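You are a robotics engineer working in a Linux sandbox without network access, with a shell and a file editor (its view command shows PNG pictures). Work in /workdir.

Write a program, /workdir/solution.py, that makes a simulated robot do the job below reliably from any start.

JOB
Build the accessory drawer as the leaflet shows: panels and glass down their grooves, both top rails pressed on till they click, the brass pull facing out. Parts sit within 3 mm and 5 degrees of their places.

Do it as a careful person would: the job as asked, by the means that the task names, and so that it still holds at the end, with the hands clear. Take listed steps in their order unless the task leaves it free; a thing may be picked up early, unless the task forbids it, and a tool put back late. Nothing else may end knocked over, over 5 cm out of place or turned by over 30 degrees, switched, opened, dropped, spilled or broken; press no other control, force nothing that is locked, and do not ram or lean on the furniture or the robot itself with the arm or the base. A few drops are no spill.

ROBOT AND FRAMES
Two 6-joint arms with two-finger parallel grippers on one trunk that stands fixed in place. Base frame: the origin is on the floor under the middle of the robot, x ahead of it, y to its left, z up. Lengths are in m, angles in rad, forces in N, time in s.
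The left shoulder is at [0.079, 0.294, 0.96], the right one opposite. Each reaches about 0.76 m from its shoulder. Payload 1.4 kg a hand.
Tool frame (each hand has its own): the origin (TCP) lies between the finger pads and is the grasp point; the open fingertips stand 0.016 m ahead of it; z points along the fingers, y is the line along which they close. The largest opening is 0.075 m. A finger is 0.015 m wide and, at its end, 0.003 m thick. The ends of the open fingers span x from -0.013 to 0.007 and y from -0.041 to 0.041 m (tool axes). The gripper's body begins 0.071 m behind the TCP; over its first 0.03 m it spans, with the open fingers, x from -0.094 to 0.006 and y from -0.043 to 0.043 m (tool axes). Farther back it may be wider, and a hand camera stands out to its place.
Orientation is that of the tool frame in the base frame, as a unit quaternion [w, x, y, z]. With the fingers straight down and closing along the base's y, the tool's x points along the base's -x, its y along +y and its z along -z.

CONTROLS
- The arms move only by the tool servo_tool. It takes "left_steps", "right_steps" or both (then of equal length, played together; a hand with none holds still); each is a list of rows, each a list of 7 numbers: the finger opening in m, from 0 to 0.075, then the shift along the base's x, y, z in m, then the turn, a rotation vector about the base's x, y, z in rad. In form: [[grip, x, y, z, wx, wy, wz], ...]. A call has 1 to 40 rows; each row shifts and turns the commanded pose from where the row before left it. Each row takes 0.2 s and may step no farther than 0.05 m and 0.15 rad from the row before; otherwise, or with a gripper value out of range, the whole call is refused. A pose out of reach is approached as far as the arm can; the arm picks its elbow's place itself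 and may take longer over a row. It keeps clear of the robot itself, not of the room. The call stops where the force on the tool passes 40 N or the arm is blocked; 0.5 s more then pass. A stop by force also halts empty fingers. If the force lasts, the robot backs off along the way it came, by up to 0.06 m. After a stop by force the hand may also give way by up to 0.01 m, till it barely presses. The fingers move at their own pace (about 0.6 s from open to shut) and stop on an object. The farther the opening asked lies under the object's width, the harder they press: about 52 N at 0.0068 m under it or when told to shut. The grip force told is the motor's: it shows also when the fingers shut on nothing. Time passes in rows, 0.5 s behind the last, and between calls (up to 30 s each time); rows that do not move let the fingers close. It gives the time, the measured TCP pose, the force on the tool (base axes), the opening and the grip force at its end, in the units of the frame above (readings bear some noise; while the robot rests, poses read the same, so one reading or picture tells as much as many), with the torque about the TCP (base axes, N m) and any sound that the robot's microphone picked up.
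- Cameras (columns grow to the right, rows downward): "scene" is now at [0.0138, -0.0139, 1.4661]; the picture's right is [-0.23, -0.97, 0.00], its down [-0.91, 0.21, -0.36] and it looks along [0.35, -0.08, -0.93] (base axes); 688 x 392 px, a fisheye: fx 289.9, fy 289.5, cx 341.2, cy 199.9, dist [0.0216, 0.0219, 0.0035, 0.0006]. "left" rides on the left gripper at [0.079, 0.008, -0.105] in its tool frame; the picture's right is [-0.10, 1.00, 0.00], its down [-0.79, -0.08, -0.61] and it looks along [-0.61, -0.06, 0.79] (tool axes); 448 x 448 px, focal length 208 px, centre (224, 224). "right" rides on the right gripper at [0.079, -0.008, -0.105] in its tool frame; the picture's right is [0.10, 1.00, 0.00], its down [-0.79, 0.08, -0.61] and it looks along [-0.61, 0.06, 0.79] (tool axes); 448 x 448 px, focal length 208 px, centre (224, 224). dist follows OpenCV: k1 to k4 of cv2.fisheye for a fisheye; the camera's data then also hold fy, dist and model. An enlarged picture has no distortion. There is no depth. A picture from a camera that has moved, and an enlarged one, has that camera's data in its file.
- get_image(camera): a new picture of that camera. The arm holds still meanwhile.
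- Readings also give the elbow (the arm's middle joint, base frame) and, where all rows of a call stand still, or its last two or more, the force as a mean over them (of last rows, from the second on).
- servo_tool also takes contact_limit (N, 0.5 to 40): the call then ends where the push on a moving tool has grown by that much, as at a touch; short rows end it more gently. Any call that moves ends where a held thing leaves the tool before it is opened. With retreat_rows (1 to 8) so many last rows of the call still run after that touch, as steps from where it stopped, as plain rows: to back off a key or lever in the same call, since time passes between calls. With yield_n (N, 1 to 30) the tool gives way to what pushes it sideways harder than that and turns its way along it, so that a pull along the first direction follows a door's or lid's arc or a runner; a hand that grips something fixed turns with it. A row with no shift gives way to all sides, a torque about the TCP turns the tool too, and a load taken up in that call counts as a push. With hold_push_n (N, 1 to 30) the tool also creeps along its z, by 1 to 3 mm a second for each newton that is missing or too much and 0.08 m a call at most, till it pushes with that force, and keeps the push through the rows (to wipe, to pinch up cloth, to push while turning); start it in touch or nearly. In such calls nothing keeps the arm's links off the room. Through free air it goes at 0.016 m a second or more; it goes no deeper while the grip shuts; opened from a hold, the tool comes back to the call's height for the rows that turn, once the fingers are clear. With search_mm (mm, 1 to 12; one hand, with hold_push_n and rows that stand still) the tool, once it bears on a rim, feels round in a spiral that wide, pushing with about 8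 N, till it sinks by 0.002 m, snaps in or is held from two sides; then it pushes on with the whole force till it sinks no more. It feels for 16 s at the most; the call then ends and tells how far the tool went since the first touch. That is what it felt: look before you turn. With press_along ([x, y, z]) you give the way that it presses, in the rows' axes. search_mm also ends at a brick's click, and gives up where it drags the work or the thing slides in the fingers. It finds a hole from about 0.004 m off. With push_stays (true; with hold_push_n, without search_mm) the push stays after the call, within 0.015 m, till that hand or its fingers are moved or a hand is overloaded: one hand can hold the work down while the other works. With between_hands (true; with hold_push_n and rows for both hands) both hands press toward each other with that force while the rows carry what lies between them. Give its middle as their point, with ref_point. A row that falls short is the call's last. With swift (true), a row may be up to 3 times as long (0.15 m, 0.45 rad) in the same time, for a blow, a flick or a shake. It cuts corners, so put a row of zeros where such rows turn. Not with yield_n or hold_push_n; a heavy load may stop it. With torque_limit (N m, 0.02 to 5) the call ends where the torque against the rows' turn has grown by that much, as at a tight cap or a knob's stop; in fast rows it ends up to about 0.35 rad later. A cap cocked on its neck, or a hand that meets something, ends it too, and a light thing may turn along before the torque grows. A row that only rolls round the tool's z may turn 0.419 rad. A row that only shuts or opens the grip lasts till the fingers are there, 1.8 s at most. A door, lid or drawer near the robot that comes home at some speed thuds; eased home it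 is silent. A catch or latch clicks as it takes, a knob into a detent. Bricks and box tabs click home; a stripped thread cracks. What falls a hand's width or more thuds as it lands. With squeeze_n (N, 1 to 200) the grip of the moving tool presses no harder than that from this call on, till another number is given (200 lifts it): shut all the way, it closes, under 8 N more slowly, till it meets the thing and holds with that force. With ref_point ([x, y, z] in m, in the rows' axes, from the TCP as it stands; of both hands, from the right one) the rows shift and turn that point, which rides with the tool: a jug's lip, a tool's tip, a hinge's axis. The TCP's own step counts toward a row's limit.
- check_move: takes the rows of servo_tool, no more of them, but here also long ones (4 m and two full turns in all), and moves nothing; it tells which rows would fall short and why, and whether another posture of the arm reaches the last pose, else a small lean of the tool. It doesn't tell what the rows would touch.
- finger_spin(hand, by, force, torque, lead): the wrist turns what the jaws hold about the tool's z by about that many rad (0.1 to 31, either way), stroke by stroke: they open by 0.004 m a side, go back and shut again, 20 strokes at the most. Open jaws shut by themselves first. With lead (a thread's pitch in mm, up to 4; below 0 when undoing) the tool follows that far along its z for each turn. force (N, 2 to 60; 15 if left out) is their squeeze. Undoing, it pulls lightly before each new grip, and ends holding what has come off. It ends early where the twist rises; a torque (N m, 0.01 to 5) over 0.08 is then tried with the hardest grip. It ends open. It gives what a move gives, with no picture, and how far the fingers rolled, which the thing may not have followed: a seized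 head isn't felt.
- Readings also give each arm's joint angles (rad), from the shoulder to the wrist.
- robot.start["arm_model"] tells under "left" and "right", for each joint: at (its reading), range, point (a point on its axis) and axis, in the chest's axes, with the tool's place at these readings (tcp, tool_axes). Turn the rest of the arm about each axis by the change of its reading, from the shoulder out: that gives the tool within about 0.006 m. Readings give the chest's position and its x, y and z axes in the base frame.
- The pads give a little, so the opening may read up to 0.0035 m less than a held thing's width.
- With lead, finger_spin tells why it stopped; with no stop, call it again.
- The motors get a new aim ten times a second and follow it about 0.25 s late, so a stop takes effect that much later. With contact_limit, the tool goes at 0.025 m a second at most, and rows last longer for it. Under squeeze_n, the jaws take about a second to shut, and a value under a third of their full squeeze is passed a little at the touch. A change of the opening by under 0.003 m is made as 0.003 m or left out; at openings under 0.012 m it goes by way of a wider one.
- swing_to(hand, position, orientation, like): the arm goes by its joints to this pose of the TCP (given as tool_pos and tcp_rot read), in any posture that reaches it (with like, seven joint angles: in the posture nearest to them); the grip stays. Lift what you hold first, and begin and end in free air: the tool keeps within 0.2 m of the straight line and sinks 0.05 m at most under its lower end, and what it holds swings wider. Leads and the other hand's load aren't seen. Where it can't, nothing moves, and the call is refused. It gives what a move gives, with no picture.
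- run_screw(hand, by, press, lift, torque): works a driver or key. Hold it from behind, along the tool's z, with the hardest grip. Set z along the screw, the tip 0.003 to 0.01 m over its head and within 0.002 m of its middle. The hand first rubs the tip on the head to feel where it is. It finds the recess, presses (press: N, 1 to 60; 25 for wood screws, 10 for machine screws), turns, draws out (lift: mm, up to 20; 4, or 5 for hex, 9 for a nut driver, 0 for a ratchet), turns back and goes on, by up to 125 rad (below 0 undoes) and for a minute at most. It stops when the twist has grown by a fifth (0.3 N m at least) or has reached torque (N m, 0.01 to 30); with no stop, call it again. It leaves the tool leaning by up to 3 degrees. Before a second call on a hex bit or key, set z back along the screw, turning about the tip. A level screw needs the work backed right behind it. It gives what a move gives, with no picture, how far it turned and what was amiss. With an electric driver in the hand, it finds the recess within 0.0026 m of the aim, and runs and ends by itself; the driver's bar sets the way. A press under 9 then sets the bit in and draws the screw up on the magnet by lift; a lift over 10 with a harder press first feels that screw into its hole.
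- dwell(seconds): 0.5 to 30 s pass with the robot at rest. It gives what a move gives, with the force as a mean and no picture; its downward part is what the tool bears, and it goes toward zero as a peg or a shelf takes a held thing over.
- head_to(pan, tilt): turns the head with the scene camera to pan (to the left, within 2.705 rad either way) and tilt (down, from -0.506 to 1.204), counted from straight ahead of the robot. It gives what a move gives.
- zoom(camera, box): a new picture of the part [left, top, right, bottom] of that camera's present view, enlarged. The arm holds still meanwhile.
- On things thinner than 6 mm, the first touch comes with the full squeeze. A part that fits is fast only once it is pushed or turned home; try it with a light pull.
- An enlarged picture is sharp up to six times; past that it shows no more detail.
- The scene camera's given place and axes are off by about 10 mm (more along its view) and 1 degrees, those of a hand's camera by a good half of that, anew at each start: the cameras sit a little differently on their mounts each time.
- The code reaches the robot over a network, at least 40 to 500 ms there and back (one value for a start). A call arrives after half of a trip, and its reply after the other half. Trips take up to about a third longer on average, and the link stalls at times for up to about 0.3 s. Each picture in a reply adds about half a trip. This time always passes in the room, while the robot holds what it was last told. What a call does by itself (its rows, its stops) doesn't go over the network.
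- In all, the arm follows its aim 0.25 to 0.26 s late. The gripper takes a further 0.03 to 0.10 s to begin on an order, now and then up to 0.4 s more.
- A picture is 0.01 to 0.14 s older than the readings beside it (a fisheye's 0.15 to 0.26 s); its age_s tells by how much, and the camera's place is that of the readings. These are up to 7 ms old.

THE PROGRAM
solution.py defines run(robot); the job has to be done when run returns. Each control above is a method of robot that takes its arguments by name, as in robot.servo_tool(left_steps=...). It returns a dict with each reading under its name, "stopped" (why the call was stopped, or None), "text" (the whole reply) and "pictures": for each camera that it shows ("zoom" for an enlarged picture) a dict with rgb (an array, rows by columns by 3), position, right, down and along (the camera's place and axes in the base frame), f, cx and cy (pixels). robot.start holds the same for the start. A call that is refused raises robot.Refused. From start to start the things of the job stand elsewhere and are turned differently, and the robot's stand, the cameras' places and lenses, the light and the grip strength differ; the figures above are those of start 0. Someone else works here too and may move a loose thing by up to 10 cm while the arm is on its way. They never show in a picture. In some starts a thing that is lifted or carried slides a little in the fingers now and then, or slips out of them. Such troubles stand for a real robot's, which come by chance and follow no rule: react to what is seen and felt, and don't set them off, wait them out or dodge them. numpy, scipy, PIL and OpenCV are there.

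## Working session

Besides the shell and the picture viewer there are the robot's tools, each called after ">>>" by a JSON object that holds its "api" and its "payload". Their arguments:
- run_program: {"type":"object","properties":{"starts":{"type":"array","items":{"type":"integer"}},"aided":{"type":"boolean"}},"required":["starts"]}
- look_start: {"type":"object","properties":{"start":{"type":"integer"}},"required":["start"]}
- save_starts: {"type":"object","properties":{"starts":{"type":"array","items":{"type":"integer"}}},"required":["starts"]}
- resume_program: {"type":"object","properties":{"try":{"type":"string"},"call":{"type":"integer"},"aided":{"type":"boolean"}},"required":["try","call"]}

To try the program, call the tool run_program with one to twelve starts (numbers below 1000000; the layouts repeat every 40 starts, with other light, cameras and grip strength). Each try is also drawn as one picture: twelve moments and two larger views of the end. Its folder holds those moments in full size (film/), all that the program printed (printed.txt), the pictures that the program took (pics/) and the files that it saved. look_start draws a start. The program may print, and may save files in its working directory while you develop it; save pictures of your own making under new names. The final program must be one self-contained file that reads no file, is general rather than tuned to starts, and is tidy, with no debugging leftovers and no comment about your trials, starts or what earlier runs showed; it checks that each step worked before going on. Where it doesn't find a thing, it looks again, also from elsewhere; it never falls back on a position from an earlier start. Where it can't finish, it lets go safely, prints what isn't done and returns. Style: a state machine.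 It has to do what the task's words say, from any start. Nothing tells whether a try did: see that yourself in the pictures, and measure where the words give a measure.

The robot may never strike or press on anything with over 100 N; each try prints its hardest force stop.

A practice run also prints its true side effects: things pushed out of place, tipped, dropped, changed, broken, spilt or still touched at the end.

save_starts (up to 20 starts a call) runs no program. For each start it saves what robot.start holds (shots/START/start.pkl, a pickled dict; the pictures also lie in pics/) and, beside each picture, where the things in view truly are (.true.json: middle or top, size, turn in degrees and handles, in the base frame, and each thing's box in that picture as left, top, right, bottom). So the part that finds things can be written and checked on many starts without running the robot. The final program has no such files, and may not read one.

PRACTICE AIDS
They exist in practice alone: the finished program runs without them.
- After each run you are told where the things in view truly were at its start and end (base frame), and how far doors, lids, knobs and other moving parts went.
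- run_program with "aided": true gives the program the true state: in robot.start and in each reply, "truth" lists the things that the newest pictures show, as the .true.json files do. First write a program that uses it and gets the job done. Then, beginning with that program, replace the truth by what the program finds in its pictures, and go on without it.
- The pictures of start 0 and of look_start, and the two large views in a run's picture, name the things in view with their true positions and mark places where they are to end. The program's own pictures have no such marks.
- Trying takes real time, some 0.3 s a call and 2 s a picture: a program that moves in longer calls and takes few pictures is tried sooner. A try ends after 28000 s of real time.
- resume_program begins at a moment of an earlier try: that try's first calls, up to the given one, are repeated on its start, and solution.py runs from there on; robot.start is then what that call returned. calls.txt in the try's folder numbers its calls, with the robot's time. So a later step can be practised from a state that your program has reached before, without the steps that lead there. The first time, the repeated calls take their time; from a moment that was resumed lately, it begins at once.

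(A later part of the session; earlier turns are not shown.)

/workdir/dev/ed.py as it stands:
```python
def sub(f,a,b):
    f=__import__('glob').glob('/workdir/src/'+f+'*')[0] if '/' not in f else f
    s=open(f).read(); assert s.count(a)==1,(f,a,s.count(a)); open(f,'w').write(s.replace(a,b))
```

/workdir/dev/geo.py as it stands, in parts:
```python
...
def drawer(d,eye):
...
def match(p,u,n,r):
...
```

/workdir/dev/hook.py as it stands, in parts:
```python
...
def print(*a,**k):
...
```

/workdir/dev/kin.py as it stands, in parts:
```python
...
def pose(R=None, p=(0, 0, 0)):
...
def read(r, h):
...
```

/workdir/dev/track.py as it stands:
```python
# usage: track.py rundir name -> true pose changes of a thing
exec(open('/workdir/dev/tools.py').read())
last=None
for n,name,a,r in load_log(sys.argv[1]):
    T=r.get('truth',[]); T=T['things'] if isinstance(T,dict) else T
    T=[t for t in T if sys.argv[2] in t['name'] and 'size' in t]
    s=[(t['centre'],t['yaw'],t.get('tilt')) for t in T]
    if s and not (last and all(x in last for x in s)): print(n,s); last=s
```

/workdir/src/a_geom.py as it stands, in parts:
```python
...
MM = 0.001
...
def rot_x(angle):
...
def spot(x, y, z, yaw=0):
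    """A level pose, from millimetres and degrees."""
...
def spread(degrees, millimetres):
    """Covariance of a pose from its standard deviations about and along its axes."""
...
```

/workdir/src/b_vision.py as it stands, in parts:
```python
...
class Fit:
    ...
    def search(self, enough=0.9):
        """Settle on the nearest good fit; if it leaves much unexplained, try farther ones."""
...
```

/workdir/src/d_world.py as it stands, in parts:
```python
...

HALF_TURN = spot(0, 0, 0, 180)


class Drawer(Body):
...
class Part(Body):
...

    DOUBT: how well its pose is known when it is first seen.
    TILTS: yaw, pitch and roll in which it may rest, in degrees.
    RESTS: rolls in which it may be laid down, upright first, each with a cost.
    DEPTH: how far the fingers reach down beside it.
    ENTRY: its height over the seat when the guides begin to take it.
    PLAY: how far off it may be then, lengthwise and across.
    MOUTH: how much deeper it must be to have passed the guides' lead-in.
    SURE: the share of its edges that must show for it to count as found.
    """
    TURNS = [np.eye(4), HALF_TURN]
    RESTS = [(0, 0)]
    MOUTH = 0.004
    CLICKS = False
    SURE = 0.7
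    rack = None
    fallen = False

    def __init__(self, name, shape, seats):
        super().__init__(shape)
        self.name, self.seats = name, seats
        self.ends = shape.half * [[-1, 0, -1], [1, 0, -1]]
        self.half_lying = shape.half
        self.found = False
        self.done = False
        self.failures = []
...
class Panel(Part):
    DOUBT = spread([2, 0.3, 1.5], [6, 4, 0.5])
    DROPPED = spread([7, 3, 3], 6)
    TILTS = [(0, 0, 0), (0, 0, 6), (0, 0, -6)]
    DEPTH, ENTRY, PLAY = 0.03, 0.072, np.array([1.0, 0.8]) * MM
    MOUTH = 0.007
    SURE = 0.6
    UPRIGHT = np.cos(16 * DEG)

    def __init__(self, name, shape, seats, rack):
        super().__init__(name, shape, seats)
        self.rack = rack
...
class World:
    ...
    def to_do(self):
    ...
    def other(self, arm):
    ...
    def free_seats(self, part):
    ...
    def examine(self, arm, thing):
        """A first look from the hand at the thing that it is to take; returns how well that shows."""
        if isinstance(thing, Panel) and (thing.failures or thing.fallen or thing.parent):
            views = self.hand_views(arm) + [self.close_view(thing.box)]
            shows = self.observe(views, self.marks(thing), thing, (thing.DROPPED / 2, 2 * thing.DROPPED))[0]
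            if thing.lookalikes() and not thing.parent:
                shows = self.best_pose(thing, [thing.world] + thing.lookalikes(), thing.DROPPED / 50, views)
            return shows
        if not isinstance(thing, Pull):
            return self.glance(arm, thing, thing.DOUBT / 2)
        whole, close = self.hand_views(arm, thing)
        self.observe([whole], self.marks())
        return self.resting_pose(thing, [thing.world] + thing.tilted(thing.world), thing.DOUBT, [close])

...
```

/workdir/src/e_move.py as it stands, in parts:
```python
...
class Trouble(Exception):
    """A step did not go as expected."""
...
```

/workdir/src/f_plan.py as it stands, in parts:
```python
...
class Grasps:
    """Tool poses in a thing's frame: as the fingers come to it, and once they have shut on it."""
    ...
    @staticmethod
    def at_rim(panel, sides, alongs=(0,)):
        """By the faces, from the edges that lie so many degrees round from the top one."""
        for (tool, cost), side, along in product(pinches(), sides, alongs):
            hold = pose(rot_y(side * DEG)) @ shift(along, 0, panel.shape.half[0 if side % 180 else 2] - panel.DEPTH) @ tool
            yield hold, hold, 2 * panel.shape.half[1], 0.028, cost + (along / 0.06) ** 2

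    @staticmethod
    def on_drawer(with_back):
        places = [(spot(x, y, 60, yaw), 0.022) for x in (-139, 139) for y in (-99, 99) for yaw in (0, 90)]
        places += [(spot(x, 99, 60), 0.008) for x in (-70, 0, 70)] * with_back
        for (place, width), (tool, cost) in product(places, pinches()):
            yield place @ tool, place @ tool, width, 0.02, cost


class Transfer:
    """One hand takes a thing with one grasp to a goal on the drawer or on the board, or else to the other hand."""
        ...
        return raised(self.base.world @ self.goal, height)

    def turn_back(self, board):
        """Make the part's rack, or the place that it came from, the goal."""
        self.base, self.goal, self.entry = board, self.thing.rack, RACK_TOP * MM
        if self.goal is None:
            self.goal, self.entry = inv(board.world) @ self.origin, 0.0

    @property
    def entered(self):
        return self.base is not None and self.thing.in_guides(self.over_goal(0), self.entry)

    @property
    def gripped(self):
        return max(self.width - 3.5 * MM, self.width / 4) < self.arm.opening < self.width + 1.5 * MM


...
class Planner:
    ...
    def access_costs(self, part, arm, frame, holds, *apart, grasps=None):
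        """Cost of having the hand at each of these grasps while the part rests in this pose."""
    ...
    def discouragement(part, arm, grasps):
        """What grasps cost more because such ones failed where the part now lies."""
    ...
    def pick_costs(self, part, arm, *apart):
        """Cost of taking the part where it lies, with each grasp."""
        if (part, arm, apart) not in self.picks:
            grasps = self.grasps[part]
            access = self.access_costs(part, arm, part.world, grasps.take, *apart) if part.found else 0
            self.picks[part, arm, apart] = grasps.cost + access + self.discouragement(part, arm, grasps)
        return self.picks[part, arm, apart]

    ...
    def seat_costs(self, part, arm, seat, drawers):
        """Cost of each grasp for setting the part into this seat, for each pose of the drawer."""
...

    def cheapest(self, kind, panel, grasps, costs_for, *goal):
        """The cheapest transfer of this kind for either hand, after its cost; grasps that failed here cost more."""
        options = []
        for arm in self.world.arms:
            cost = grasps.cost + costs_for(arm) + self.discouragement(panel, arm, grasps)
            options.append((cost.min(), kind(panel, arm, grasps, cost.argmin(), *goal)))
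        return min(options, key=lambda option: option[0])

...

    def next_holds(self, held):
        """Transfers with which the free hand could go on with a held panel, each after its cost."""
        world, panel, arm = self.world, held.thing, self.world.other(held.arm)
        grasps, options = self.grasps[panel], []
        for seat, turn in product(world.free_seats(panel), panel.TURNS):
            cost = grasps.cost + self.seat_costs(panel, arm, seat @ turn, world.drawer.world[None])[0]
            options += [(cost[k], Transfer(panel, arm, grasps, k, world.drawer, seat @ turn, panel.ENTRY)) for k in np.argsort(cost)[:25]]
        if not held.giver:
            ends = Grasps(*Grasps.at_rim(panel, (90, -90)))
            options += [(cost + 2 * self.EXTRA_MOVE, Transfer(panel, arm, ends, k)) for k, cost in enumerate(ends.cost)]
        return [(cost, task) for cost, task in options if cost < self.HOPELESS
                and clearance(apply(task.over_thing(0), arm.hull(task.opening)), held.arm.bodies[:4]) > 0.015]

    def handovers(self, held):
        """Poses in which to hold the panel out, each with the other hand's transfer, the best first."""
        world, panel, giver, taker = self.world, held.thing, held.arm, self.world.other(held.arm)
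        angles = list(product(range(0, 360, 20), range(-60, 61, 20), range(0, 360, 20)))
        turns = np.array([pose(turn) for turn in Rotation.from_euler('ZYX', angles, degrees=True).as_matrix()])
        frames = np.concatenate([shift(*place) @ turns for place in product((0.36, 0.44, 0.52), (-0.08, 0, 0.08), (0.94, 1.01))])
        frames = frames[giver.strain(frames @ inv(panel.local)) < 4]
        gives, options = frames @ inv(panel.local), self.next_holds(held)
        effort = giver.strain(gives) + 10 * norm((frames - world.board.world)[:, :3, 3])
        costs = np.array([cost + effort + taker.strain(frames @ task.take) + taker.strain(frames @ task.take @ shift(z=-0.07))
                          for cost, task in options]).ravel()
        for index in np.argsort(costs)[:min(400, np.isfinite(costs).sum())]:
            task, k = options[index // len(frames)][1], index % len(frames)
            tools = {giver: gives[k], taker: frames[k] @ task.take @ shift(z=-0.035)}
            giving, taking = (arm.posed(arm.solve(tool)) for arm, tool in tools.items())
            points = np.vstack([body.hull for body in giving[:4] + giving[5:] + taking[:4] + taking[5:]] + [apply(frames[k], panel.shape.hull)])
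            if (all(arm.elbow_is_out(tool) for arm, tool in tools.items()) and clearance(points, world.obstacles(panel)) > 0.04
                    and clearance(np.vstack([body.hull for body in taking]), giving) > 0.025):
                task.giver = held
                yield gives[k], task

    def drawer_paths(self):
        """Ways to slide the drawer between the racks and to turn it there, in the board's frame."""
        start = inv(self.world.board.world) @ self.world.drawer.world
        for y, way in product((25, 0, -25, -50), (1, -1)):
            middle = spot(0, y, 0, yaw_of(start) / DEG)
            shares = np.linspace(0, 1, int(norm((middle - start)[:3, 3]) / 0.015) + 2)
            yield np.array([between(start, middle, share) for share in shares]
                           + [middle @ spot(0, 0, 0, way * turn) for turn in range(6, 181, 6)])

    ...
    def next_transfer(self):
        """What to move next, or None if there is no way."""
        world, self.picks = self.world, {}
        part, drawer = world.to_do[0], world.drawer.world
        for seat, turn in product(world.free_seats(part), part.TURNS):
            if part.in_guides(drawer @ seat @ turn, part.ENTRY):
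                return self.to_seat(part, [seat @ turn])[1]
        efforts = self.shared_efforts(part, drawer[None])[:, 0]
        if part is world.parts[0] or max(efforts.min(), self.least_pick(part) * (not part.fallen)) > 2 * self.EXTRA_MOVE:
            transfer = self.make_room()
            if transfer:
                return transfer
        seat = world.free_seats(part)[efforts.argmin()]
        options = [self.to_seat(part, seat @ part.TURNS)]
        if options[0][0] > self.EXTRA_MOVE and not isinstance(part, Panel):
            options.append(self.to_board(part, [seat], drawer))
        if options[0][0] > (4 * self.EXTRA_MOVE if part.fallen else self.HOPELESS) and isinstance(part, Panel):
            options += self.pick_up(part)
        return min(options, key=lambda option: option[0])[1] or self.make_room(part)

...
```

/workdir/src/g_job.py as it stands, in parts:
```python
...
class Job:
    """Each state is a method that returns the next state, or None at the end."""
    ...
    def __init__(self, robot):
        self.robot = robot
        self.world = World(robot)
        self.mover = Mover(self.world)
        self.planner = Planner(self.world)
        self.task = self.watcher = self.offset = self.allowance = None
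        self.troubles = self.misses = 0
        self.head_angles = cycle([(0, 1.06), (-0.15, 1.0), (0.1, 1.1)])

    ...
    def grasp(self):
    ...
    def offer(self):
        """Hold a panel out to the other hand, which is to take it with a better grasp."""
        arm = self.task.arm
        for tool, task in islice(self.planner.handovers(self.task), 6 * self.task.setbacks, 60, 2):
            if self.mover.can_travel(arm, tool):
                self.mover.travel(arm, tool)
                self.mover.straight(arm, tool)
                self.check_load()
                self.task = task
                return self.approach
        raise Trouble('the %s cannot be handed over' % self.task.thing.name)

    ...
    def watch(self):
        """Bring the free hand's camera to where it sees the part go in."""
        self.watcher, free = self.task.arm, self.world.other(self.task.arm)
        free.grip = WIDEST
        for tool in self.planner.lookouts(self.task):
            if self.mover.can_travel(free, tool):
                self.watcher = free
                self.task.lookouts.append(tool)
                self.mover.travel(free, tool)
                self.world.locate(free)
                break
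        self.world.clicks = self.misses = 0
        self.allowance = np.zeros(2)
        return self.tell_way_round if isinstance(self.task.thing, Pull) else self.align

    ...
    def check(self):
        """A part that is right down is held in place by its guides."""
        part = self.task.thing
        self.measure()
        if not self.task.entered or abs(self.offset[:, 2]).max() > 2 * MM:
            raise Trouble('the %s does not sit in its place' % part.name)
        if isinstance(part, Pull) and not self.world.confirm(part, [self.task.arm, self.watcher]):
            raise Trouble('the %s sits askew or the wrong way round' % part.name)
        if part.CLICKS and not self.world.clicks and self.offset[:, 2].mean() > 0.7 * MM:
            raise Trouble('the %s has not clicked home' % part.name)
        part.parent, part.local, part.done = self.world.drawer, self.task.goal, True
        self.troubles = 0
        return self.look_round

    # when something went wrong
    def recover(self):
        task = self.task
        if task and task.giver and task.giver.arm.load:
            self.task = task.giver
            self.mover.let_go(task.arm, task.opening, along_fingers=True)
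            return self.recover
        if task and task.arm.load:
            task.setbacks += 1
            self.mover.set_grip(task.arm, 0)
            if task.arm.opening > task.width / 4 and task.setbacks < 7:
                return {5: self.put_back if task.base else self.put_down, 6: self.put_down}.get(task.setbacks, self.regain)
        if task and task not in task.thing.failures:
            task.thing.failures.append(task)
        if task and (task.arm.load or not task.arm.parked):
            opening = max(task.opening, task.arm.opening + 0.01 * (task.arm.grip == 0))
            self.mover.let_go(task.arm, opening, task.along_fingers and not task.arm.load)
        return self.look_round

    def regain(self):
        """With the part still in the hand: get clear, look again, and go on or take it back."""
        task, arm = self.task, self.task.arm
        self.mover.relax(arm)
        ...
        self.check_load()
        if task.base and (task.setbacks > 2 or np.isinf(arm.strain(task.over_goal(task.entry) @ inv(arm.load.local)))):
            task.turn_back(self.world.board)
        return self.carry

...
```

View /tmp/a.png

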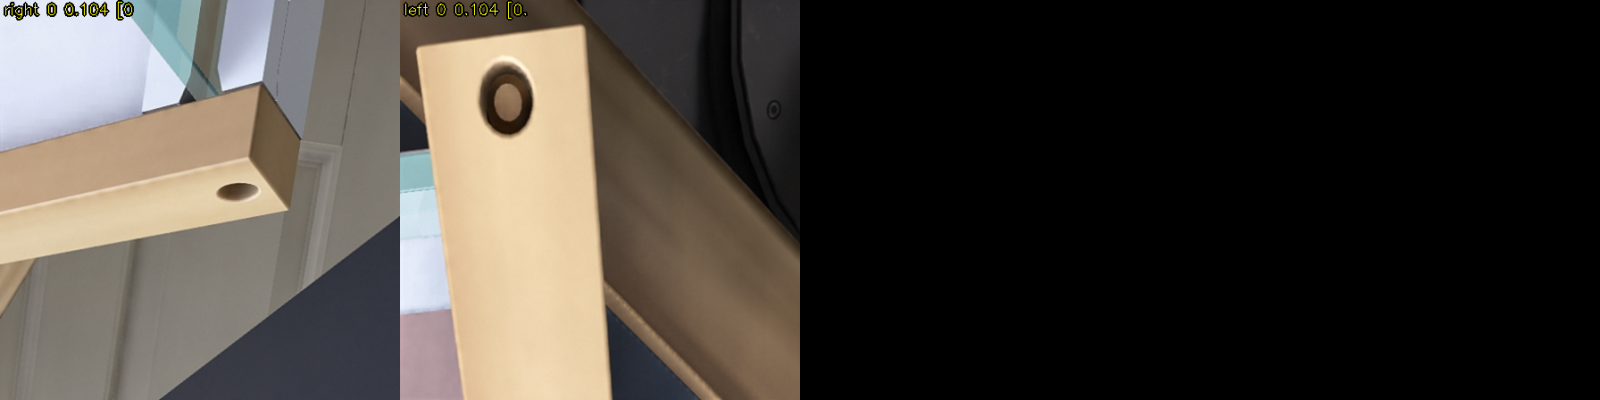

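```bash
cd /workdir && export OMP_NUM_THREADS=1 && cat > /tmp/s.py <<'E'
import glob,re,numpy as np
pre,post=[],[]
for d in sorted(glob.glob('runs/03[2-9]_*/dbg.txt')):
    last=None; st=''; pressed=False
    for l in open(d):
        m=re.match(r'\d+ \d+s ([A-Z_]+)',l)
        if m:
            st=m[1]
            if st=='PRESS': pre.append(last); pressed=True
        m=re.search(r'OFF \[(.*?)\]',l)
        if m:
            v=[float(x) for x in m[1].split()]; last=(v[2]+v[5])/2
            if st=='CHECK' and pressed: post.append(last); pressed=False
print(len(pre),np.percentile(pre,[0,2,10,50,90,100]).round(2),np.percentile(post,[0,2,10,50,90,98,100]).round(2))
E
python /tmp/s.py; cat src/e_move.py
```

```text
146 [0.   0.88 1.15 1.4  2.25 2.9 ] [-0.5  -0.16  0.    0.2   0.35  0.45  0.55]
# ---------------------------------------------------------------- moving

class Trouble(Exception):
    """A step did not go as expected."""


class Mover:
    """Moves one arm at a time, to poses that are meant truly and not as read."""

    def __init__(self, world):
        self.world = world

    def send(self, arm, rows):
        for first in range(0, len(rows), 40):
            batch = rows[first:first + 40]
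            reply = self.world.robot.servo_tool(**{arm.name + '_steps': batch})
            self.world.update(reply)
            for row in batch:
                arm.aim = pose(rot(row[4:]) @ arm.aim[:3, :3], arm.aim[:3, 3] + row[1:4])
            if reply['stopped']:
                arm.aim = arm.tool
                raise Trouble('the %s arm was stopped: %s' % (arm.name, reply['stopped']))

    def set_grip(self, arm, opening):
        arm.grip = min(opening, WIDEST)
        self.send(arm, [[float(arm.grip), 0, 0, 0, 0, 0, 0]] * 2)

    def straight(self, arm, tool, speed=0.06):
        if (arm.tool - arm.aim)[2, 3] > 0.035 and tool[2, 3] < arm.hand.world[2, 3]:
            raise Trouble('the %s hand is held up' % arm.name)
        self.send(arm, rows_through([arm.tool, arm.tool_at(arm.within_reach(tool))], arm.grip, speed))

    def rise(self, arm, height, speed=0.06):
        self.straight(arm, raised(arm.hand.world, height), speed)

    def lift_clear(self, arm):
        """Raise the load straight out of whatever stands around it."""
        heights = np.arange(0.035, 0.12, 0.02)
        free = clearance(arm.load.hull + heights[:, None, None] * [0, 0, 1], self.world.obstacles(arm.hand))
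        self.rise(arm, heights[np.minimum(free, 0.008).argmax()])

    def draw_in(self, arm):
        """Bring a load from the table's edge in over the board while it is still low."""
        board = self.world.board.world
        lacking = -0.09 - (inv(board) @ arm.load.world)[1, 3]
        for inward, aside in product(np.arange(min(lacking, 0.1), 0.025, -0.02), (0, 0.04, -0.04, 0.08, -0.08)):
            tools = np.array([shift(*board[:3, :2] @ [aside, inward] * share) @ arm.hand.world for share in np.linspace(0.2, 1, 9)])
            if arm.strain(tools[-1]) < 6 and clearance(apply(tools, arm.laden_hull), self.world.obstacles(arm.hand)).min() > 0.012:
                return self.straight(arm, tools[-1])

    def let_go(self, arm, opening, along_fingers=False):
        """Open the fingers and draw them away."""
        self.relax(arm)
        if arm.load:
            arm.load.attach(None)
        arm.load = None
        self.set_grip(arm, opening)
        above = drawn_back(arm.hand.world, 0.055, along_fingers)
        self.straight(arm, above)
        if not near(above, arm.hand.world, 10, 12):
            self.straight(arm, above)
        arm.aim = arm.tool

    def relax(self, arm):
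        """Take back what the soft arm was told beyond what it touches."""
        if not near(arm.aim, arm.tool, 1, 2):
            self.send(arm, rows_through([arm.aim, arm.tool], arm.grip, 0.06))

    def press(self, arm, force):
        """Push the load straight down with this force."""
        aim = arm.wound_up(arm.load.world[:3, 3], [0, 0, -force])
        self.send(arm, rows_through([arm.aim, aim], arm.grip, 0.03))

    def sweep(self, arm, stops):
        """Readings along a path that is straight in the joints between these stops."""
        return [arm.tool_at(a + (b - a) * share) for a, b in chain(stops)
                for share in np.linspace(0, 1, int(abs(b - a).max() / 0.04) + 2)]

    def lifted(self, arm, angles, height):
        """Stops on the way straight up from these joint angles, until the tool is at this height."""
        tool = arm.tool_at(angles)
        rises = np.arange(height - tool[2, 3], 0, -0.04)[::-1]
        return [angles] + [arm.nearest_angles(raised(tool, rise)) for rise in rises]

    def route(self, arm, angles):
        """Rows that lead to these joint angles over whatever lies between, or None."""
        points = arm.laden_hull
        obstacles = self.world.obstacles(arm.hand) + self.world.other(arm).bodies
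        best = (-np.inf, None)
        for height in BOARD_TOP + np.array([0, 0.08, 0.12, 0.15, 0.18, 0.21, 0.24, 0.28, 0.32]):
            path = self.sweep(arm, self.lifted(arm, arm.angles, height) + self.lifted(arm, angles, height)[::-1])
            truly = np.array([tool @ arm.correction(tool) for tool in path])
            spots = apply(truly, points)
            free = clearance(spots, obstacles)
            wanted = np.min([free[end] + 0.2 * norm((spots - spots[end])[..., :2]).max(1) for end in (0, -1)], 0)
            spare = (free - np.minimum(wanted - 0.004, 0.025)).min()
            if spare > best[0] and free.min() > min(0.004, free[0], free[-1]) - 0.003:
                best = spare, path
            if best[0] >= 0:
                break
        return best[1] and rows_through([arm.tool] + best[1][1:], arm.grip, 0.15 if arm.load else 0.2)

    def can_travel(self, arm, tool):
        """Whether there is a way to this pose on which the robot does not meet itself."""
        rows = self.route(arm, arm.within_reach(tool))
        return rows and 'would meet' not in self.world.robot.check_move(**{arm.name + '_steps': rows[:40]})['text']

    def travel_to(self, arm, angles):
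        rows = self.route(arm, angles)
        if not rows:
            raise Trouble('the %s arm has no free way' % arm.name)
        self.send(arm, rows)
        arm.aim = arm.tool

    def travel(self, arm, tool):
        self.travel_to(arm, arm.within_reach(tool))

    def park(self, arm):
        if not arm.parked:
            self.travel_to(arm, arm.rest_angles)

    def park_both(self, first):
        """Park the arms, this one first unless the other is in its way."""
        if not (first.parked or self.route(first, first.rest_angles)):
            first = self.world.other(first)
        self.park(first)
        self.park(self.world.other(first))
```

```bash
cd /workdir && export OMP_NUM_THREADS=1 && python - <<'E'
exec(open('dev/ed.py').read())
sub('d_', '''HALF_TURN = spot(0, 0, 0, 180)
''', '''HALF_TURN = spot(0, 0, 0, 180)
HALF_ROLL = pose(rot_x(np.pi))
''')
sub('d_', '''    SURE: the share of its edges that must show for it to count as found.
    """
''', '''    SURE: the share of its edges that must show for it to count as found.
    overturned: whether it has proved to lie upside down, although it looks upright.
    """
    DROPPED = spread([7, 3, 3], 6)
''')
sub('d_', '''    rack = None
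    fallen = False
''', '''    rack = None
    fallen = overturned = False
''')
sub('d_', '''    DOUBT = spread([2, 0.3, 1.5], [6, 4, 0.5])
    DROPPED = spread([7, 3, 3], 6)
''', '''    DOUBT = spread([2, 0.3, 1.5], [6, 4, 0.5])
''')
sub('d_', "if isinstance(thing, Panel) and (thing.failures or thing.fallen or thing.parent):", "if thing.parent or isinstance(thing, Panel) and (thing.failures or thing.fallen):")
sub('f_', '''    def turn_back(self, board):''', '''    @property
    def can_turn_back(self):
        return self.base is not None and (self.giver is None or self.thing.rack is not None)

    def turn_back(self, board):''')
sub('f_', '''    def next_holds(self, held):
        """Transfers with which the free hand could go on with a held panel, each after its cost."""
        world, panel, arm = self.world, held.thing, self.world.other(held.arm)
        grasps, options = self.grasps[panel], []
        for seat, turn in product(world.free_seats(panel), panel.TURNS):
            cost = grasps.cost + self.seat_costs(panel, arm, seat @ turn, world.drawer.world[None])[0]
            options += [(cost[k], Transfer(panel, arm, grasps, k, world.drawer, seat @ turn, panel.ENTRY)) for k in np.argsort(cost)[:25]]
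        if not held.giver:
            ends = Grasps(*Grasps.at_rim(panel, (90, -90)))
            options += [(cost + 2 * self.EXTRA_MOVE, Transfer(panel, arm, ends, k)) for k, cost in enumerate(ends.cost)]
''', '''    def turn_over(self, rail):
        """The transfer that takes a rail near one end, for the other hand to take it from the other face."""
        world, grasps = self.world, Grasps(*Grasps.at_rim(rail, (0,), (0.06, -0.06)))

        def costs_for(arm):
            onward = min(self.seat_costs(rail, world.other(arm), seat @ turn, world.drawer.world[None]).min()
                         for seat, turn in product(world.free_seats(rail), rail.TURNS))
            return self.access_costs(rail, arm, rail.world, grasps.take, grasps=grasps) + min(onward, 2 * self.EXTRA_MOVE)

        cost, transfer = self.cheapest(Transfer, rail, grasps, costs_for)
        return transfer if np.isfinite(cost) else None

    def next_holds(self, held):
        """Transfers with which the free hand could go on with a held part, each after its cost."""
        world, part, arm = self.world, held.thing, self.world.other(held.arm)
        grasps, options = self.grasps[part], []
        for seat, turn in product(world.free_seats(part), part.TURNS):
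            cost = grasps.cost + self.seat_costs(part, arm, seat @ turn, world.drawer.world[None])[0]
            options += [(cost[k], Transfer(part, arm, grasps, k, world.drawer, seat @ turn, part.ENTRY)) for k in np.argsort(cost)[:25]]
        if not held.giver:
            ends = Grasps(*Grasps.at_rim(part, (90, -90)))
            options += [(cost + 2 * self.EXTRA_MOVE, Transfer(part, arm, ends, k)) for k, cost in enumerate(ends.cost)]
''')
s=open('src/f_plan.py').read()
a=s.index('    def handovers('); b=s.index('    def drawer_paths(')
s=s[:a]+s[a:b].replace('panel','part')+s[b:]
s=s.replace('''    def cheapest(self, kind, panel, grasps, costs_for, *goal):''','''    def cheapest(self, kind, part, grasps, costs_for, *goal):''').replace('''self.discouragement(panel, arm, grasps)
            options.append((cost.min(), kind(panel, arm,''','''self.discouragement(part, arm, grasps)
            options.append((cost.min(), kind(part, arm,''')
a=s.index('    def at_rim('); b=s.index('    def on_drawer(')
s=s[:a]+s[a:b].replace('panel','part')+s[b:]
open('src/f_plan.py','w').write(s)
sub('f_', '''        part, drawer = world.to_do[0], world.drawer.world
''', '''        part, drawer = world.to_do[0], world.drawer.world
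        if part.overturned:
            return self.turn_over(part)
''')
sub('g_', '''        """Hold a panel out to the other hand, which is to take it with a better grasp."""
        arm = self.task.arm
''', '''        """Hold the part out to the other hand, which is to take it with a better grasp."""
        arm, part = self.task.arm, self.task.thing
        if part.overturned:
            part.local, part.overturned = part.local @ HALF_ROLL, False
''')
sub('g_', "raise Trouble('the %s cannot be handed over' % self.task.thing.name)", "raise Trouble('the %s cannot be handed over' % part.name)")
sub('g_', "        self.world.clicks = self.misses = 0\n", "        self.misses = 0\n")
sub('g_', '''        """A part that is right down is held in place by its guides."""
''', '''        """A part that is right down is held in place by its guides; a rail that got there without a click is upside down."""
''')
sub('g_', '''        if part.CLICKS and not self.world.clicks and self.offset[:, 2].mean() > 0.7 * MM:
''', '''        if part.CLICKS and not self.world.clicks:
            part.overturned = self.offset[:, 2].mean() < 0.7 * MM
''')
sub('g_', '''        self.troubles = 0
        return self.look_round
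''', '''        self.troubles = self.world.clicks = 0
        return self.look_round
''')
sub('g_', "        if task and task.arm.load:\n", "        if task and task.arm.load and not self.world.clicks:\n")
sub('g_', "self.put_back if task.base else self.put_down", "self.put_back if task.can_turn_back else self.put_down")
sub('g_', "if task.base and (task.setbacks > 2", "if task.can_turn_back and (task.setbacks > 2")
E
cat > dev/flip.py <<'E'
# practice only: one rail is taken to be upside down at first, so that the program itself turns it upside down
_plan=Job.plan; _st={}
def plan(j):
    k=_st.setdefault('k',4+int(j.robot.start['pictures']['scene']['rgb'].sum())%2)
    p=j.world.to_do[0]
    if p is j.world.parts[k] and 'did' not in _st:
        _st['did']=p.overturned=True; print('TEST flips',p.name)
    return _plan(j)
Job.plan=plan
E
sh dev/mk; sed -n '/def offer/,/def drag/p' src/g_job.py
```

```text
    def offer(self):
        """Hold the part out to the other hand, which is to take it with a better grasp."""
        arm, part = self.task.arm, self.task.thing
        if part.overturned:
            part.local, part.overturned = part.local @ HALF_ROLL, False
        for tool, task in islice(self.planner.handovers(self.task), 6 * self.task.setbacks, 60, 2):
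            if self.mover.can_travel(arm, tool):
                self.mover.travel(arm, tool)
                self.mover.straight(arm, tool)
                self.check_load()
                self.task = task
                return self.approach
        raise Trouble('the %s cannot be handed over' % part.name)

    def drag(self):
```

>>> {"api": "run_program", "payload": {"starts": [163], "aided": true}}

```text
start 163: the program ran to its end; ended at 544 s after 460 calls; force stops 0; side effects: none; picture: runs/045_start163/film.png
truly, at the start (base frame, m): drawer floor middle [0.425, -0.141, 0.796], turned -91.0 degrees; side panel middle [0.457, 0.074, 0.784], turned -91.0 degrees; side panel middle [0.458, 0.139, 0.784], turned -91.0 degrees; back panel middle [0.422, -0.421, 0.784], turned -1.0 degrees; glass pane middle [0.423, -0.356, 0.784], turned -1.0 degrees; brass pull middle [0.269, -0.2, 0.756], turned -47.0 degrees; top rail middle [0.426, 0.286, 0.756], turned 124.0 degrees; top rail middle [0.386, -0.567, 0.754], turned 62.0 degrees; grey work board middle [0.425, -0.141, 0.752], turned -91.0 degrees; white lounge t-shirt middle [0.738, -0.233, 0.784], its own corners (two of the hem, then the upper outer ends) [[0.832, -0.225, 0.743], [0.728, -0.251, 0.742], [0.819, -0.104, 0.752], [0.807, -0.292, 0.741]], the middle of its top edge [0.628, -0.201, 0.745], 12% lying open
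truly, at the end (base frame, m): drawer floor middle [0.423, -0.14, 0.796], turned -48.0 degrees; side panel middle [0.516, -0.244, 0.8], turned -48.0 degrees; side panel middle [0.33, -0.037, 0.8], turned -48.0 degrees; back panel middle [0.496, -0.074, 0.8], turned -48.0 degrees; glass pane middle [0.348, -0.206, 0.8], turned -48.0 degrees; brass pull middle [0.343, -0.21, 0.824], turned -48.0 degrees; top rail middle [0.33, -0.037, 0.842], turned 132.0 degrees; top rail middle [0.515, -0.244, 0.842], turned 132.0 degrees
The drawer is built.
```

```bash
cd /workdir; sh dev/mk dev/flip.py
```

```text
(no output)
```

>>> {"api": "run_program", "payload": {"starts": [163,161,159,160], "aided": true}}

```text
start 163: the program ran to its end; ended at 837 s after 610 calls; force stops 0; side effects: none; picture: runs/046_start163/film.png
truly, at the start (base frame, m): drawer floor middle [0.425, -0.141, 0.796], turned -91.0 degrees; side panel middle [0.457, 0.074, 0.784], turned -91.0 degrees; side panel middle [0.458, 0.139, 0.784], turned -91.0 degrees; back panel middle [0.422, -0.421, 0.784], turned -1.0 degrees; glass pane middle [0.423, -0.356, 0.784], turned -1.0 degrees; brass pull middle [0.269, -0.2, 0.756], turned -47.0 degrees; top rail middle [0.426, 0.286, 0.756], turned 124.0 degrees; top rail middle [0.386, -0.567, 0.754], turned 62.0 degrees; grey work board middle [0.425, -0.141, 0.752], turned -91.0 degrees; white lounge t-shirt middle [0.738, -0.233, 0.784], its own corners (two of the hem, then the upper outer ends) [[0.832, -0.225, 0.743], [0.728, -0.251, 0.742], [0.819, -0.104, 0.752], [0.807, -0.292, 0.741]], the middle of its top edge [0.628, -0.201, 0.745], 12% lying open
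truly, at the end (base frame, m): drawer floor middle [0.421, -0.139, 0.796], turned -48.0 degrees; side panel middle [0.514, -0.243, 0.8], turned -48.0 degrees; side panel middle [0.329, -0.035, 0.8], turned -48.0 degrees; back panel middle [0.495, -0.072, 0.8], turned -48.0 degrees; glass pane middle [0.346, -0.205, 0.8], turned -48.0 degrees; brass pull middle [0.341, -0.209, 0.824], turned -48.0 degrees; top rail middle [0.514, -0.243, 0.842], turned 132.0 degrees; top rail middle [0.328, -0.035, 0.842], turned 132.0 degrees
TEST flips first top rail
check: the first top rail has not clicked home
lift: the right arm was stopped: stopped in row 6 (right hand): the held thing left the tool; the commanded pose is now the measured one
The drawer is built.

start 161: the program ran to its end; ended at 1061 s after 801 calls; force stops 0; side effects: none; picture: runs/046_start161/film.png
truly, at the start (base frame, m): drawer floor middle [0.478, -0.057, 0.796], turned -87.0 degrees; side panel middle [0.458, 0.181, 0.784], turned -89.0 degrees; side panel middle [0.457, 0.246, 0.784], turned -89.0 degrees; back panel middle [0.437, -0.314, 0.784], turned 1.0 degrees; glass pane middle [0.436, -0.249, 0.784], turned 1.0 degrees; brass pull middle [0.256, -0.067, 0.755], turned -118.0 degrees; top rail middle [0.423, 0.38, 0.757], turned 125.0 degrees; top rail middle [0.444, -0.435, 0.759], turned 61.0 degrees; grey work board middle [0.432, -0.034, 0.752], turned -89.0 degrees
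truly, at the end (base frame, m): drawer floor middle [0.454, -0.031, 0.796], turned -91.0 degrees; side panel middle [0.451, -0.17, 0.8], turned -91.0 degrees; side panel middle [0.456, 0.108, 0.8], turned -91.0 degrees; back panel middle [0.552, -0.031, 0.8], turned 89.0 degrees; glass pane middle [0.355, -0.03, 0.8], turned 89.0 degrees; brass pull middle [0.233, -0.056, 0.752], turned -122.0 degrees; top rail middle [0.455, 0.108, 0.842], turned 89.0 degrees; top rail middle [0.452, -0.17, 0.842], turned 89.0 degrees
lay_down: the left arm was stopped: stopped in row 6 (left hand): the arm was blocked (hand on something outside); the commanded pose is now the measured one
lay_down: the left arm was stopped: stopped in row 6 (left hand): the arm was blocked (hand on something outside); the commanded pose is now the measured one
lay_down: the left arm was stopped: stopped in row 6 (left hand): the arm was blocked (hand on something outside); the commanded pose is now the measured one
grasp: the fingers did not shut squarely on the brass pull
TEST flips second top rail
solution.py:2467: UserWarning: Gimbal lock detected. Setting third angle to zero since it is not possible to uniquely determine all angles.
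  _wrap(Job,'approach',None,lambda j: (log(j.robot.n,'%.0fs'%j.robot.t,'APPROACH'), j.task.giver and (_task(0,j.task),log('   meeting',show(j.task.thing.world)))))
check: the second top rail has not clicked home
plan: no hand can bring the brass pull to its place
plan: no hand can bring the brass pull to its place
plan: no hand can bring the brass pull to its place
plan: no hand can bring the brass pull to its place
plan: no hand can bring the brass pull to its place
plan: no hand can bring the brass pull to its place
plan: no hand can bring the brass pull to its place
Not done: brass pull.

start 159: the program ran to its end; ended at 1234 s after 651 calls; force stops 0; side effects: none; picture: runs/046_start159/film.png
truly, at the start (base frame, m): drawer floor middle [0.418, -0.139, 0.796], turned -91.0 degrees; side panel middle [0.451, 0.076, 0.784], turned -91.0 degrees; side panel middle [0.452, 0.141, 0.784], turned -91.0 degrees; back panel middle [0.415, -0.419, 0.784], turned -1.0 degrees; glass pane middle [0.416, -0.354, 0.784], turned -1.0 degrees; brass pull middle [0.252, -0.16, 0.756], turned 163.0 degrees; top rail middle [0.511, 0.25, 0.76], turned 116.0 degrees; top rail middle [0.452, -0.572, 0.756], turned -21.0 degrees; grey work board middle [0.418, -0.139, 0.752], turned -91.0 degrees
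truly, at the end (base frame, m): drawer floor middle [0.418, -0.139, 0.796], turned -91.0 degrees; side panel middle [0.417, -0.278, 0.8], turned -90.0 degrees; side panel middle [0.42, 0.0, 0.8], turned -91.0 degrees; back panel middle [0.517, -0.141, 0.8], turned 89.0 degrees; glass pane middle [0.319, -0.138, 0.8], turned 89.0 degrees; brass pull middle [0.312, -0.137, 0.824], turned -91.0 degrees; top rail middle [0.42, 0.0, 0.842], turned 89.0 degrees; top rail middle [0.417, -0.278, 0.842], turned 89.0 degrees
TEST flips second top rail
solution.py:2467: UserWarning: Gimbal lock detected. Setting third angle to zero since it is not possible to uniquely determine all angles.
  _wrap(Job,'approach',None,lambda j: (log(j.robot.n,'%.0fs'%j.robot.t,'APPROACH'), j.task.giver and (_task(0,j.task),log('   meeting',show(j.task.thing.world)))))
check: the second top rail has not clicked home
The drawer is built.

start 160: the program ran to its end; ended at 848 s after 648 calls; force stops 0; side effects: none; picture: runs/046_start160/film.png
truly, at the start (base frame, m): drawer floor middle [0.565, 0.002, 0.796], turned -85.0 degrees; side panel middle [0.561, 0.221, 0.784], turned -91.0 degrees; side panel middle [0.562, 0.286, 0.784], turned -91.0 degrees; back panel middle [0.526, -0.273, 0.784], turned -1.0 degrees; glass pane middle [0.526, -0.208, 0.784], turned -1.0 degrees; brass pull middle [0.368, 0.165, 0.756], turned 153.0 degrees; top rail middle [0.587, 0.441, 0.754], turned -157.0 degrees; top rail middle [0.532, -0.431, 0.754], turned 68.0 degrees; grey work board middle [0.529, 0.007, 0.752], turned -91.0 degrees
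truly, at the end (base frame, m): drawer floor middle [0.531, 0.003, 0.796], turned -128.0 degrees; side panel middle [0.446, -0.107, 0.8], turned -128.0 degrees; side panel middle [0.617, 0.112, 0.8], turned -128.0 degrees; back panel middle [0.609, -0.058, 0.8], turned 52.0 degrees; glass pane middle [0.453, 0.064, 0.8], turned 52.0 degrees; brass pull middle [0.447, 0.069, 0.824], turned -128.0 degrees; top rail middle [0.617, 0.113, 0.842], turned -128.0 degrees; top rail middle [0.445, -0.106, 0.842], turned 52.0 degrees
TEST flips first top rail
check: the first top rail has not clicked home
The drawer is built.
```

```bash
cd /workdir && export OMP_NUM_THREADS=1 && python dev/verify.py 046; for d in runs/046_*; do echo $d $(grep -c "HEARD.*snap" $d/dbg.txt); grep -E "TASK.*rail|meeting" $d/dbg.txt | cut -c1-140; done; grep -n -E "^TASK|PRINT|s [A-Z_]+$|best brass" runs/046_start161/dbg.txt | head -60 | cut -c1-170; python dev/track.py runs/046_start161 pull | head -40
```

```text
046_start159 ba 0.3/0/0 si 1.4/1/0 si 0.4/0/0 gl 0.7/0/1 to 0.4/0/0 to 1.4/0/0 br 0.2/0/4
046_start160 ba 0.1/0/0 si 0.7/0/0 si 0.7/0/0 gl 0.1/0/0 to 0.6/0/0 to 0.7/0/0 br 1.0/0/3
046_start161 ba 2.0/0/0 si 0.6/0/0 si 0.4/0/0 gl 0.7/0/0 to 1.4/0/0 to 0.4/0/0 br 138.4/31/90
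046_start163 ba 0.9/0/0 si 0.7/0/0 si 1.2/0/0 gl 1.4/0/0 to 0.7/0/0 to 0.7/0/0 br 1.6/0/3
runs/046_start159 2
TASK first top rail left to drawer floor take (-3.9 0.0 12.8 | y180.0 p14.0 r180.0) goal (-139.0 0.0 94.0 | y90.0 p0.0 r0.0) ()
TASK second top rail right to None take (58.1 0.0 11.5 | y180.0 p7.0 r180.0)
TASK second top rail left to None take (-114.9 -0.0 0.0 | y180.0 p-90.0 r0.0)
   meeting (439.2 -81.5 938.4 | y-59.7 p20.5 r-140.6)
TASK second top rail right to drawer floor take (0.0 -0.0 11.8 | y-0.0 p0.0 r180.0) goal (139.0 0.0 94.0 | y-90.0 p0.0 r0.0) ()
   meeting (438.4 -80.4 939.8 | y-80.4 p39.9 r60.1)
TASK second top rail right to None take (60.0 -0.0 10.9 | y-0.0 p0.0 r180.0)
TASK second top rail left to None take (-114.9 -0.0 0.0 | y180.0 p-90.0 r0.0)
   meeting (438.8 -78.9 938.1 | y-60.5 p18.8 r-140.9)
TASK second top rail right to drawer floor take (0.0 -0.0 11.8 | y-0.0 p0.0 r180.0) goal (139.0 0.0 94.0 | y-90.0 p0.0 r0.0) ()
   meeting (438.9 -81.4 941.8 | y-80.6 p19.8 r60.0)
runs/046_start160 2
TASK first top rail right to None take (60.0 -0.0 10.9 | y-0.0 p0.0 r180.0)
TASK first top rail left to drawer floor take (-22.5 0.0 12.7 | y180.0 p28.0 r180.0) goal (139.0 0.0 94.0 | y90.0 p0.0 r0.0) ()
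   meeting (519.5 81.4 1006.3 | y1.0 p40.6 r-80.7)
TASK first top rail right to None take (-61.9 0.0 11.5 | y180.0 p7.0 r180.0)
TASK first top rail left to drawer floor take (9.2 -0.0 12.3 | y-0.0 p35.0 r180.0) goal (139.0 0.0 94.0 | y-90.0 p0.0 r0.0) ()
   meeting (437.9 81.6 1008.0 | y158.9 p-59.9 r101.4)
TASK second top rail left to board take (6.8 3.2 12.7 | y25.0 p28.0 r180.0) goal (-410.0 45.0 5.9 | y-90.0 p0.0 r0.0) ()
TASK second top rail left to drawer floor take (9.2 -0.0 12.3 | y-0.0 p35.0 r180.0) goal (-139.0 0.0 94.0 | y-90.0 p0.0 r0.0) ()
runs/046_start161 2
TASK first top rail right to drawer floor take (0.0 -0.0 11.8 | y-0.0 p0.0 r180.0) goal (139.0 0.0 94.0 | y-90.0 p0.0 r0.0) ()
TASK second top rail left to None take (-60.0 0.0 10.9 | y180.0 p0.0 r180.0)
TASK second top rail right to None take (114.9 0.0 0.0 | y0.0 p-90.0 r0.0)
   meeting (440.9 0.2 935.1 | y-119.1 p-16.8 r-160.8)
TASK second top rail left to drawer floor take (-1.9 0.0 12.4 | y180.0 p7.0 r180.0) goal (-139.0 0.0 94.0 | y90.0 p0.0 r0.0) ()
   meeting (438.2 1.5 941.6 | y-99.6 p-19.9 r80.2)
TASK second top rail left to None take (-61.9 0.0 11.5 | y180.0 p7.0 r180.0)
TASK second top rail right to None take (114.9 0.0 0.0 | y0.0 p-90.0 r0.0)
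   meeting (439.6 -0.5 938.6 | y-120.1 p-19.8 r-159.8)
TASK second top rail left to drawer floor take (-1.9 0.0 12.4 | y180.0 p7.0 r180.0) goal (-139.0 0.0 94.0 | y90.0 p0.0 r0.0) ()
   meeting (440.4 0.6 941.7 | y-100.1 p-20.6 r80.5)
runs/046_start163 2
TASK first top rail right to None take (-58.1 -0.0 11.5 | y-0.0 p7.0 r180.0)
TASK first top rail left to drawer floor take (-3.9 0.0 12.8 | y-0.0 p-14.0 r180.0) goal (-139.0 0.0 94.0 | y-90.0 p0.0 r0.0) ()
   meeting (354.3 -80.5 1008.7 | y-20.6 p39.9 r-100.7)
TASK first top rail right to None take (60.0 -0.0 10.9 | y-0.0 p0.0 r180.0)
TASK first top rail left to drawer floor take (-3.9 0.0 12.8 | y-0.0 p-14.0 r180.0) goal (-139.0 0.0 94.0 | y-90.0 p0.0 r0.0) ()
   meeting (357.5 -79.1 1010.5 | y-19.8 p39.8 r-99.9)
TASK second top rail right to board take (-72.1 0.0 10.8 | y180.0 p49.0 r180.0) goal (410.0 -15.0 5.9 | y90.0 p0.0 r0.0) ()
TASK second top rail right to drawer floor take (-16.9 0.0 12.4 | y180.0 p7.0 r180.0) goal (139.0 0.0 94.0 | y90.0 p0.0 r0.0) ()
1:0 0s WAKE
2:4 8s SURVEY
10:16 9s LOOK_ROUND
18:   26 best brass pull 0.72 (257.0 -69.9 756.3 | y59.5 p-0.3 r-17.6)
19:   26 best brass pull 0.71 (257.1 -69.9 756.4 | y59.5 p-0.4 r-17.8)
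20:26 9s PLAN
21:TASK brass pull right to board take (3.9 0.0 16.0 | y180.0 p-14.0 r180.0) goal (320.0 15.0 8.3 | y0.0 p0.0 r16.0) ()
22:26 9s APPROACH
24:   29 best brass pull 0.76 (258.4 -69.4 756.5 | y-119.3 p3.1 r31.4)
25:   29 best brass pull 0.81 (259.1 -69.9 757.4 | y60.9 p-3.5 r-35.8)
26:29 47s PLAN
27:TASK brass pull left to board take (-0.0 -8.0 8.9 | y90.0 p-42.0 r180.0) goal (-290.0 -105.0 13.0 | y180.0 p0.0 r-22.0) ()
28:29 47s APPROACH
30:   33 best brass pull 0.86 (260.1 -71.4 754.3 | y60.7 p-5.4 r-33.8)
31:   33 best brass pull 0.93 (260.4 -70.8 754.2 | y60.8 p-5.6 r-33.8)
32:34 81s DESCEND
36:43 88s GRASP
38:44 90s LIFT
40:49 95s CARRY
42:53 100s LAY_DOWN
43:PRINT lay_down: the left arm was stopped: stopped in row 6 (left hand): the arm was blocked (hand on something outside); the commanded pose is now the measured one
44:55 105s RECOVER
46:56 106s REGAIN
49:63 107s CARRY
51:67 109s LAY_DOWN
52:PRINT lay_down: the left arm was stopped: stopped in row 6 (left hand): the arm was blocked (hand on something outside); the commanded pose is now the measured one
53:69 114s RECOVER
55:70 114s REGAIN
58:77 115s CARRY
60:81 118s LAY_DOWN
61:PRINT lay_down: the left arm was stopped: stopped in row 6 (left hand): the arm was blocked (hand on something outside); the commanded pose is now the measured one
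62:83 122s RECOVER
64:84 123s REGAIN
67:91 124s CARRY
69:95 131s LAY_DOWN
70:97 134s RELEASE
72:99 138s LOOK_ROUND
80:   110 best brass pull 0.92 (251.9 -66.1 758.7 | y63.4 p-1.6 r-99.3)
81:   110 best brass pull 0.92 (251.9 -66.1 758.6 | y63.5 p-1.6 r-99.2)
82:110 144s PLAN
83:TASK drawer floor left to board take (-139.0 -99.0 76.0 | y180.0 p0.0 r180.0) goal (0.0 -50.0 0.0 | y-33.9 p0.0 r0.0) (14,)
84:110 144s APPROACH
86:113 168s DESCEND
89:117 172s GRASP
91:118 174s DRAG
99:139 203s RELEASE
101:142 208s LOOK_ROUND
109:   153 best brass pull 0.80 (246.4 -64.9 758.0 | y59.0 p-2.3 r33.9)
110:   153 best brass pull 0.81 (246.4 -64.9 758.1 | y59.0 p-2.5 r34.0)
111:153 215s PLAN
112:TASK brass pull right to board take (1.9 1.4 15.5 | y179.4 p-7.0 r-175.0) goal (320.0 135.0 8.3 | y0.0 p0.0 r16.0) ()
113:153 215s APPROACH
115:   156 best brass pull 0.69 (236.4 -60.4 776.1 | y58.2 p0.1 r24.7)
116:   156 best brass pull 0.69 (236.3 -60.4 776.0 | y58.2 p0.1 r24.8)
117:157 253s DESCEND
120:163 259s GRASP
122:PRINT grasp: the fingers did not shut squarely on the brass pull
123:164 264s RECOVER
125:166 267s LOOK_ROUND
133:   177 best brass pull 0.77 (235.0 -59.0 774.0 | y58.9 p-2.7 r-98.7)
0 [([0.256, -0.067, 0.755], -118.0, 34)]
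44 [([0.257, -0.065, 0.755], -118.0, 33)]
45 [([0.257, -0.064, 0.779], -118.0, 33)]
49 [([0.321, 0.016, 0.781], -117.0, 33)]
50 [([0.33, 0.263, 0.797], -89.0, 24)]
51 [([0.33, 0.263, 0.796], -89.0, 24)]
52 [([0.329, 0.264, 0.796], -89.0, 24)]
53 [([0.329, 0.263, 0.796], -89.0, 24)]
54 [([0.325, 0.256, 0.785], -89.0, 23)]
55 [([0.326, 0.256, 0.786], -89.0, 23)]
56 [([0.328, 0.255, 0.785], -89.0, 23)]
57 [([0.328, 0.255, 0.784], -89.0, 24)]
64 [([0.319, 0.254, 0.789], -89.0, 22)]
65 [([0.319, 0.254, 0.79], -89.0, 22)]
68 [([0.32, 0.254, 0.786], -89.0, 22)]
69 [([0.321, 0.254, 0.787], -89.0, 23)]
70 [([0.323, 0.254, 0.786], -89.0, 23)]
71 [([0.323, 0.254, 0.785], -89.0, 23)]
78 [([0.32, 0.254, 0.789], -89.0, 22)]
82 [([0.322, 0.254, 0.785], -89.0, 23)]
83 [([0.321, 0.254, 0.789], -89.0, 22)]
84 [([0.324, 0.254, 0.787], -89.0, 23)]
85 [([0.325, 0.254, 0.786], -89.0, 23)]
92 [([0.253, -0.069, 0.792], -119.0, 37)]
96 [([0.253, -0.068, 0.769], -119.0, 37)]
97 [([0.254, -0.066, 0.761], -119.0, 36)]
98 [([0.245, -0.062, 0.752], -117.0, 90)]
129 [([0.241, -0.06, 0.752], -107.0, 90)]
131 [([0.239, -0.06, 0.752], -104.0, 90)]
137 [([0.234, -0.057, 0.752], -119.0, 90)]
138 [([0.233, -0.056, 0.752], -122.0, 90)]
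```

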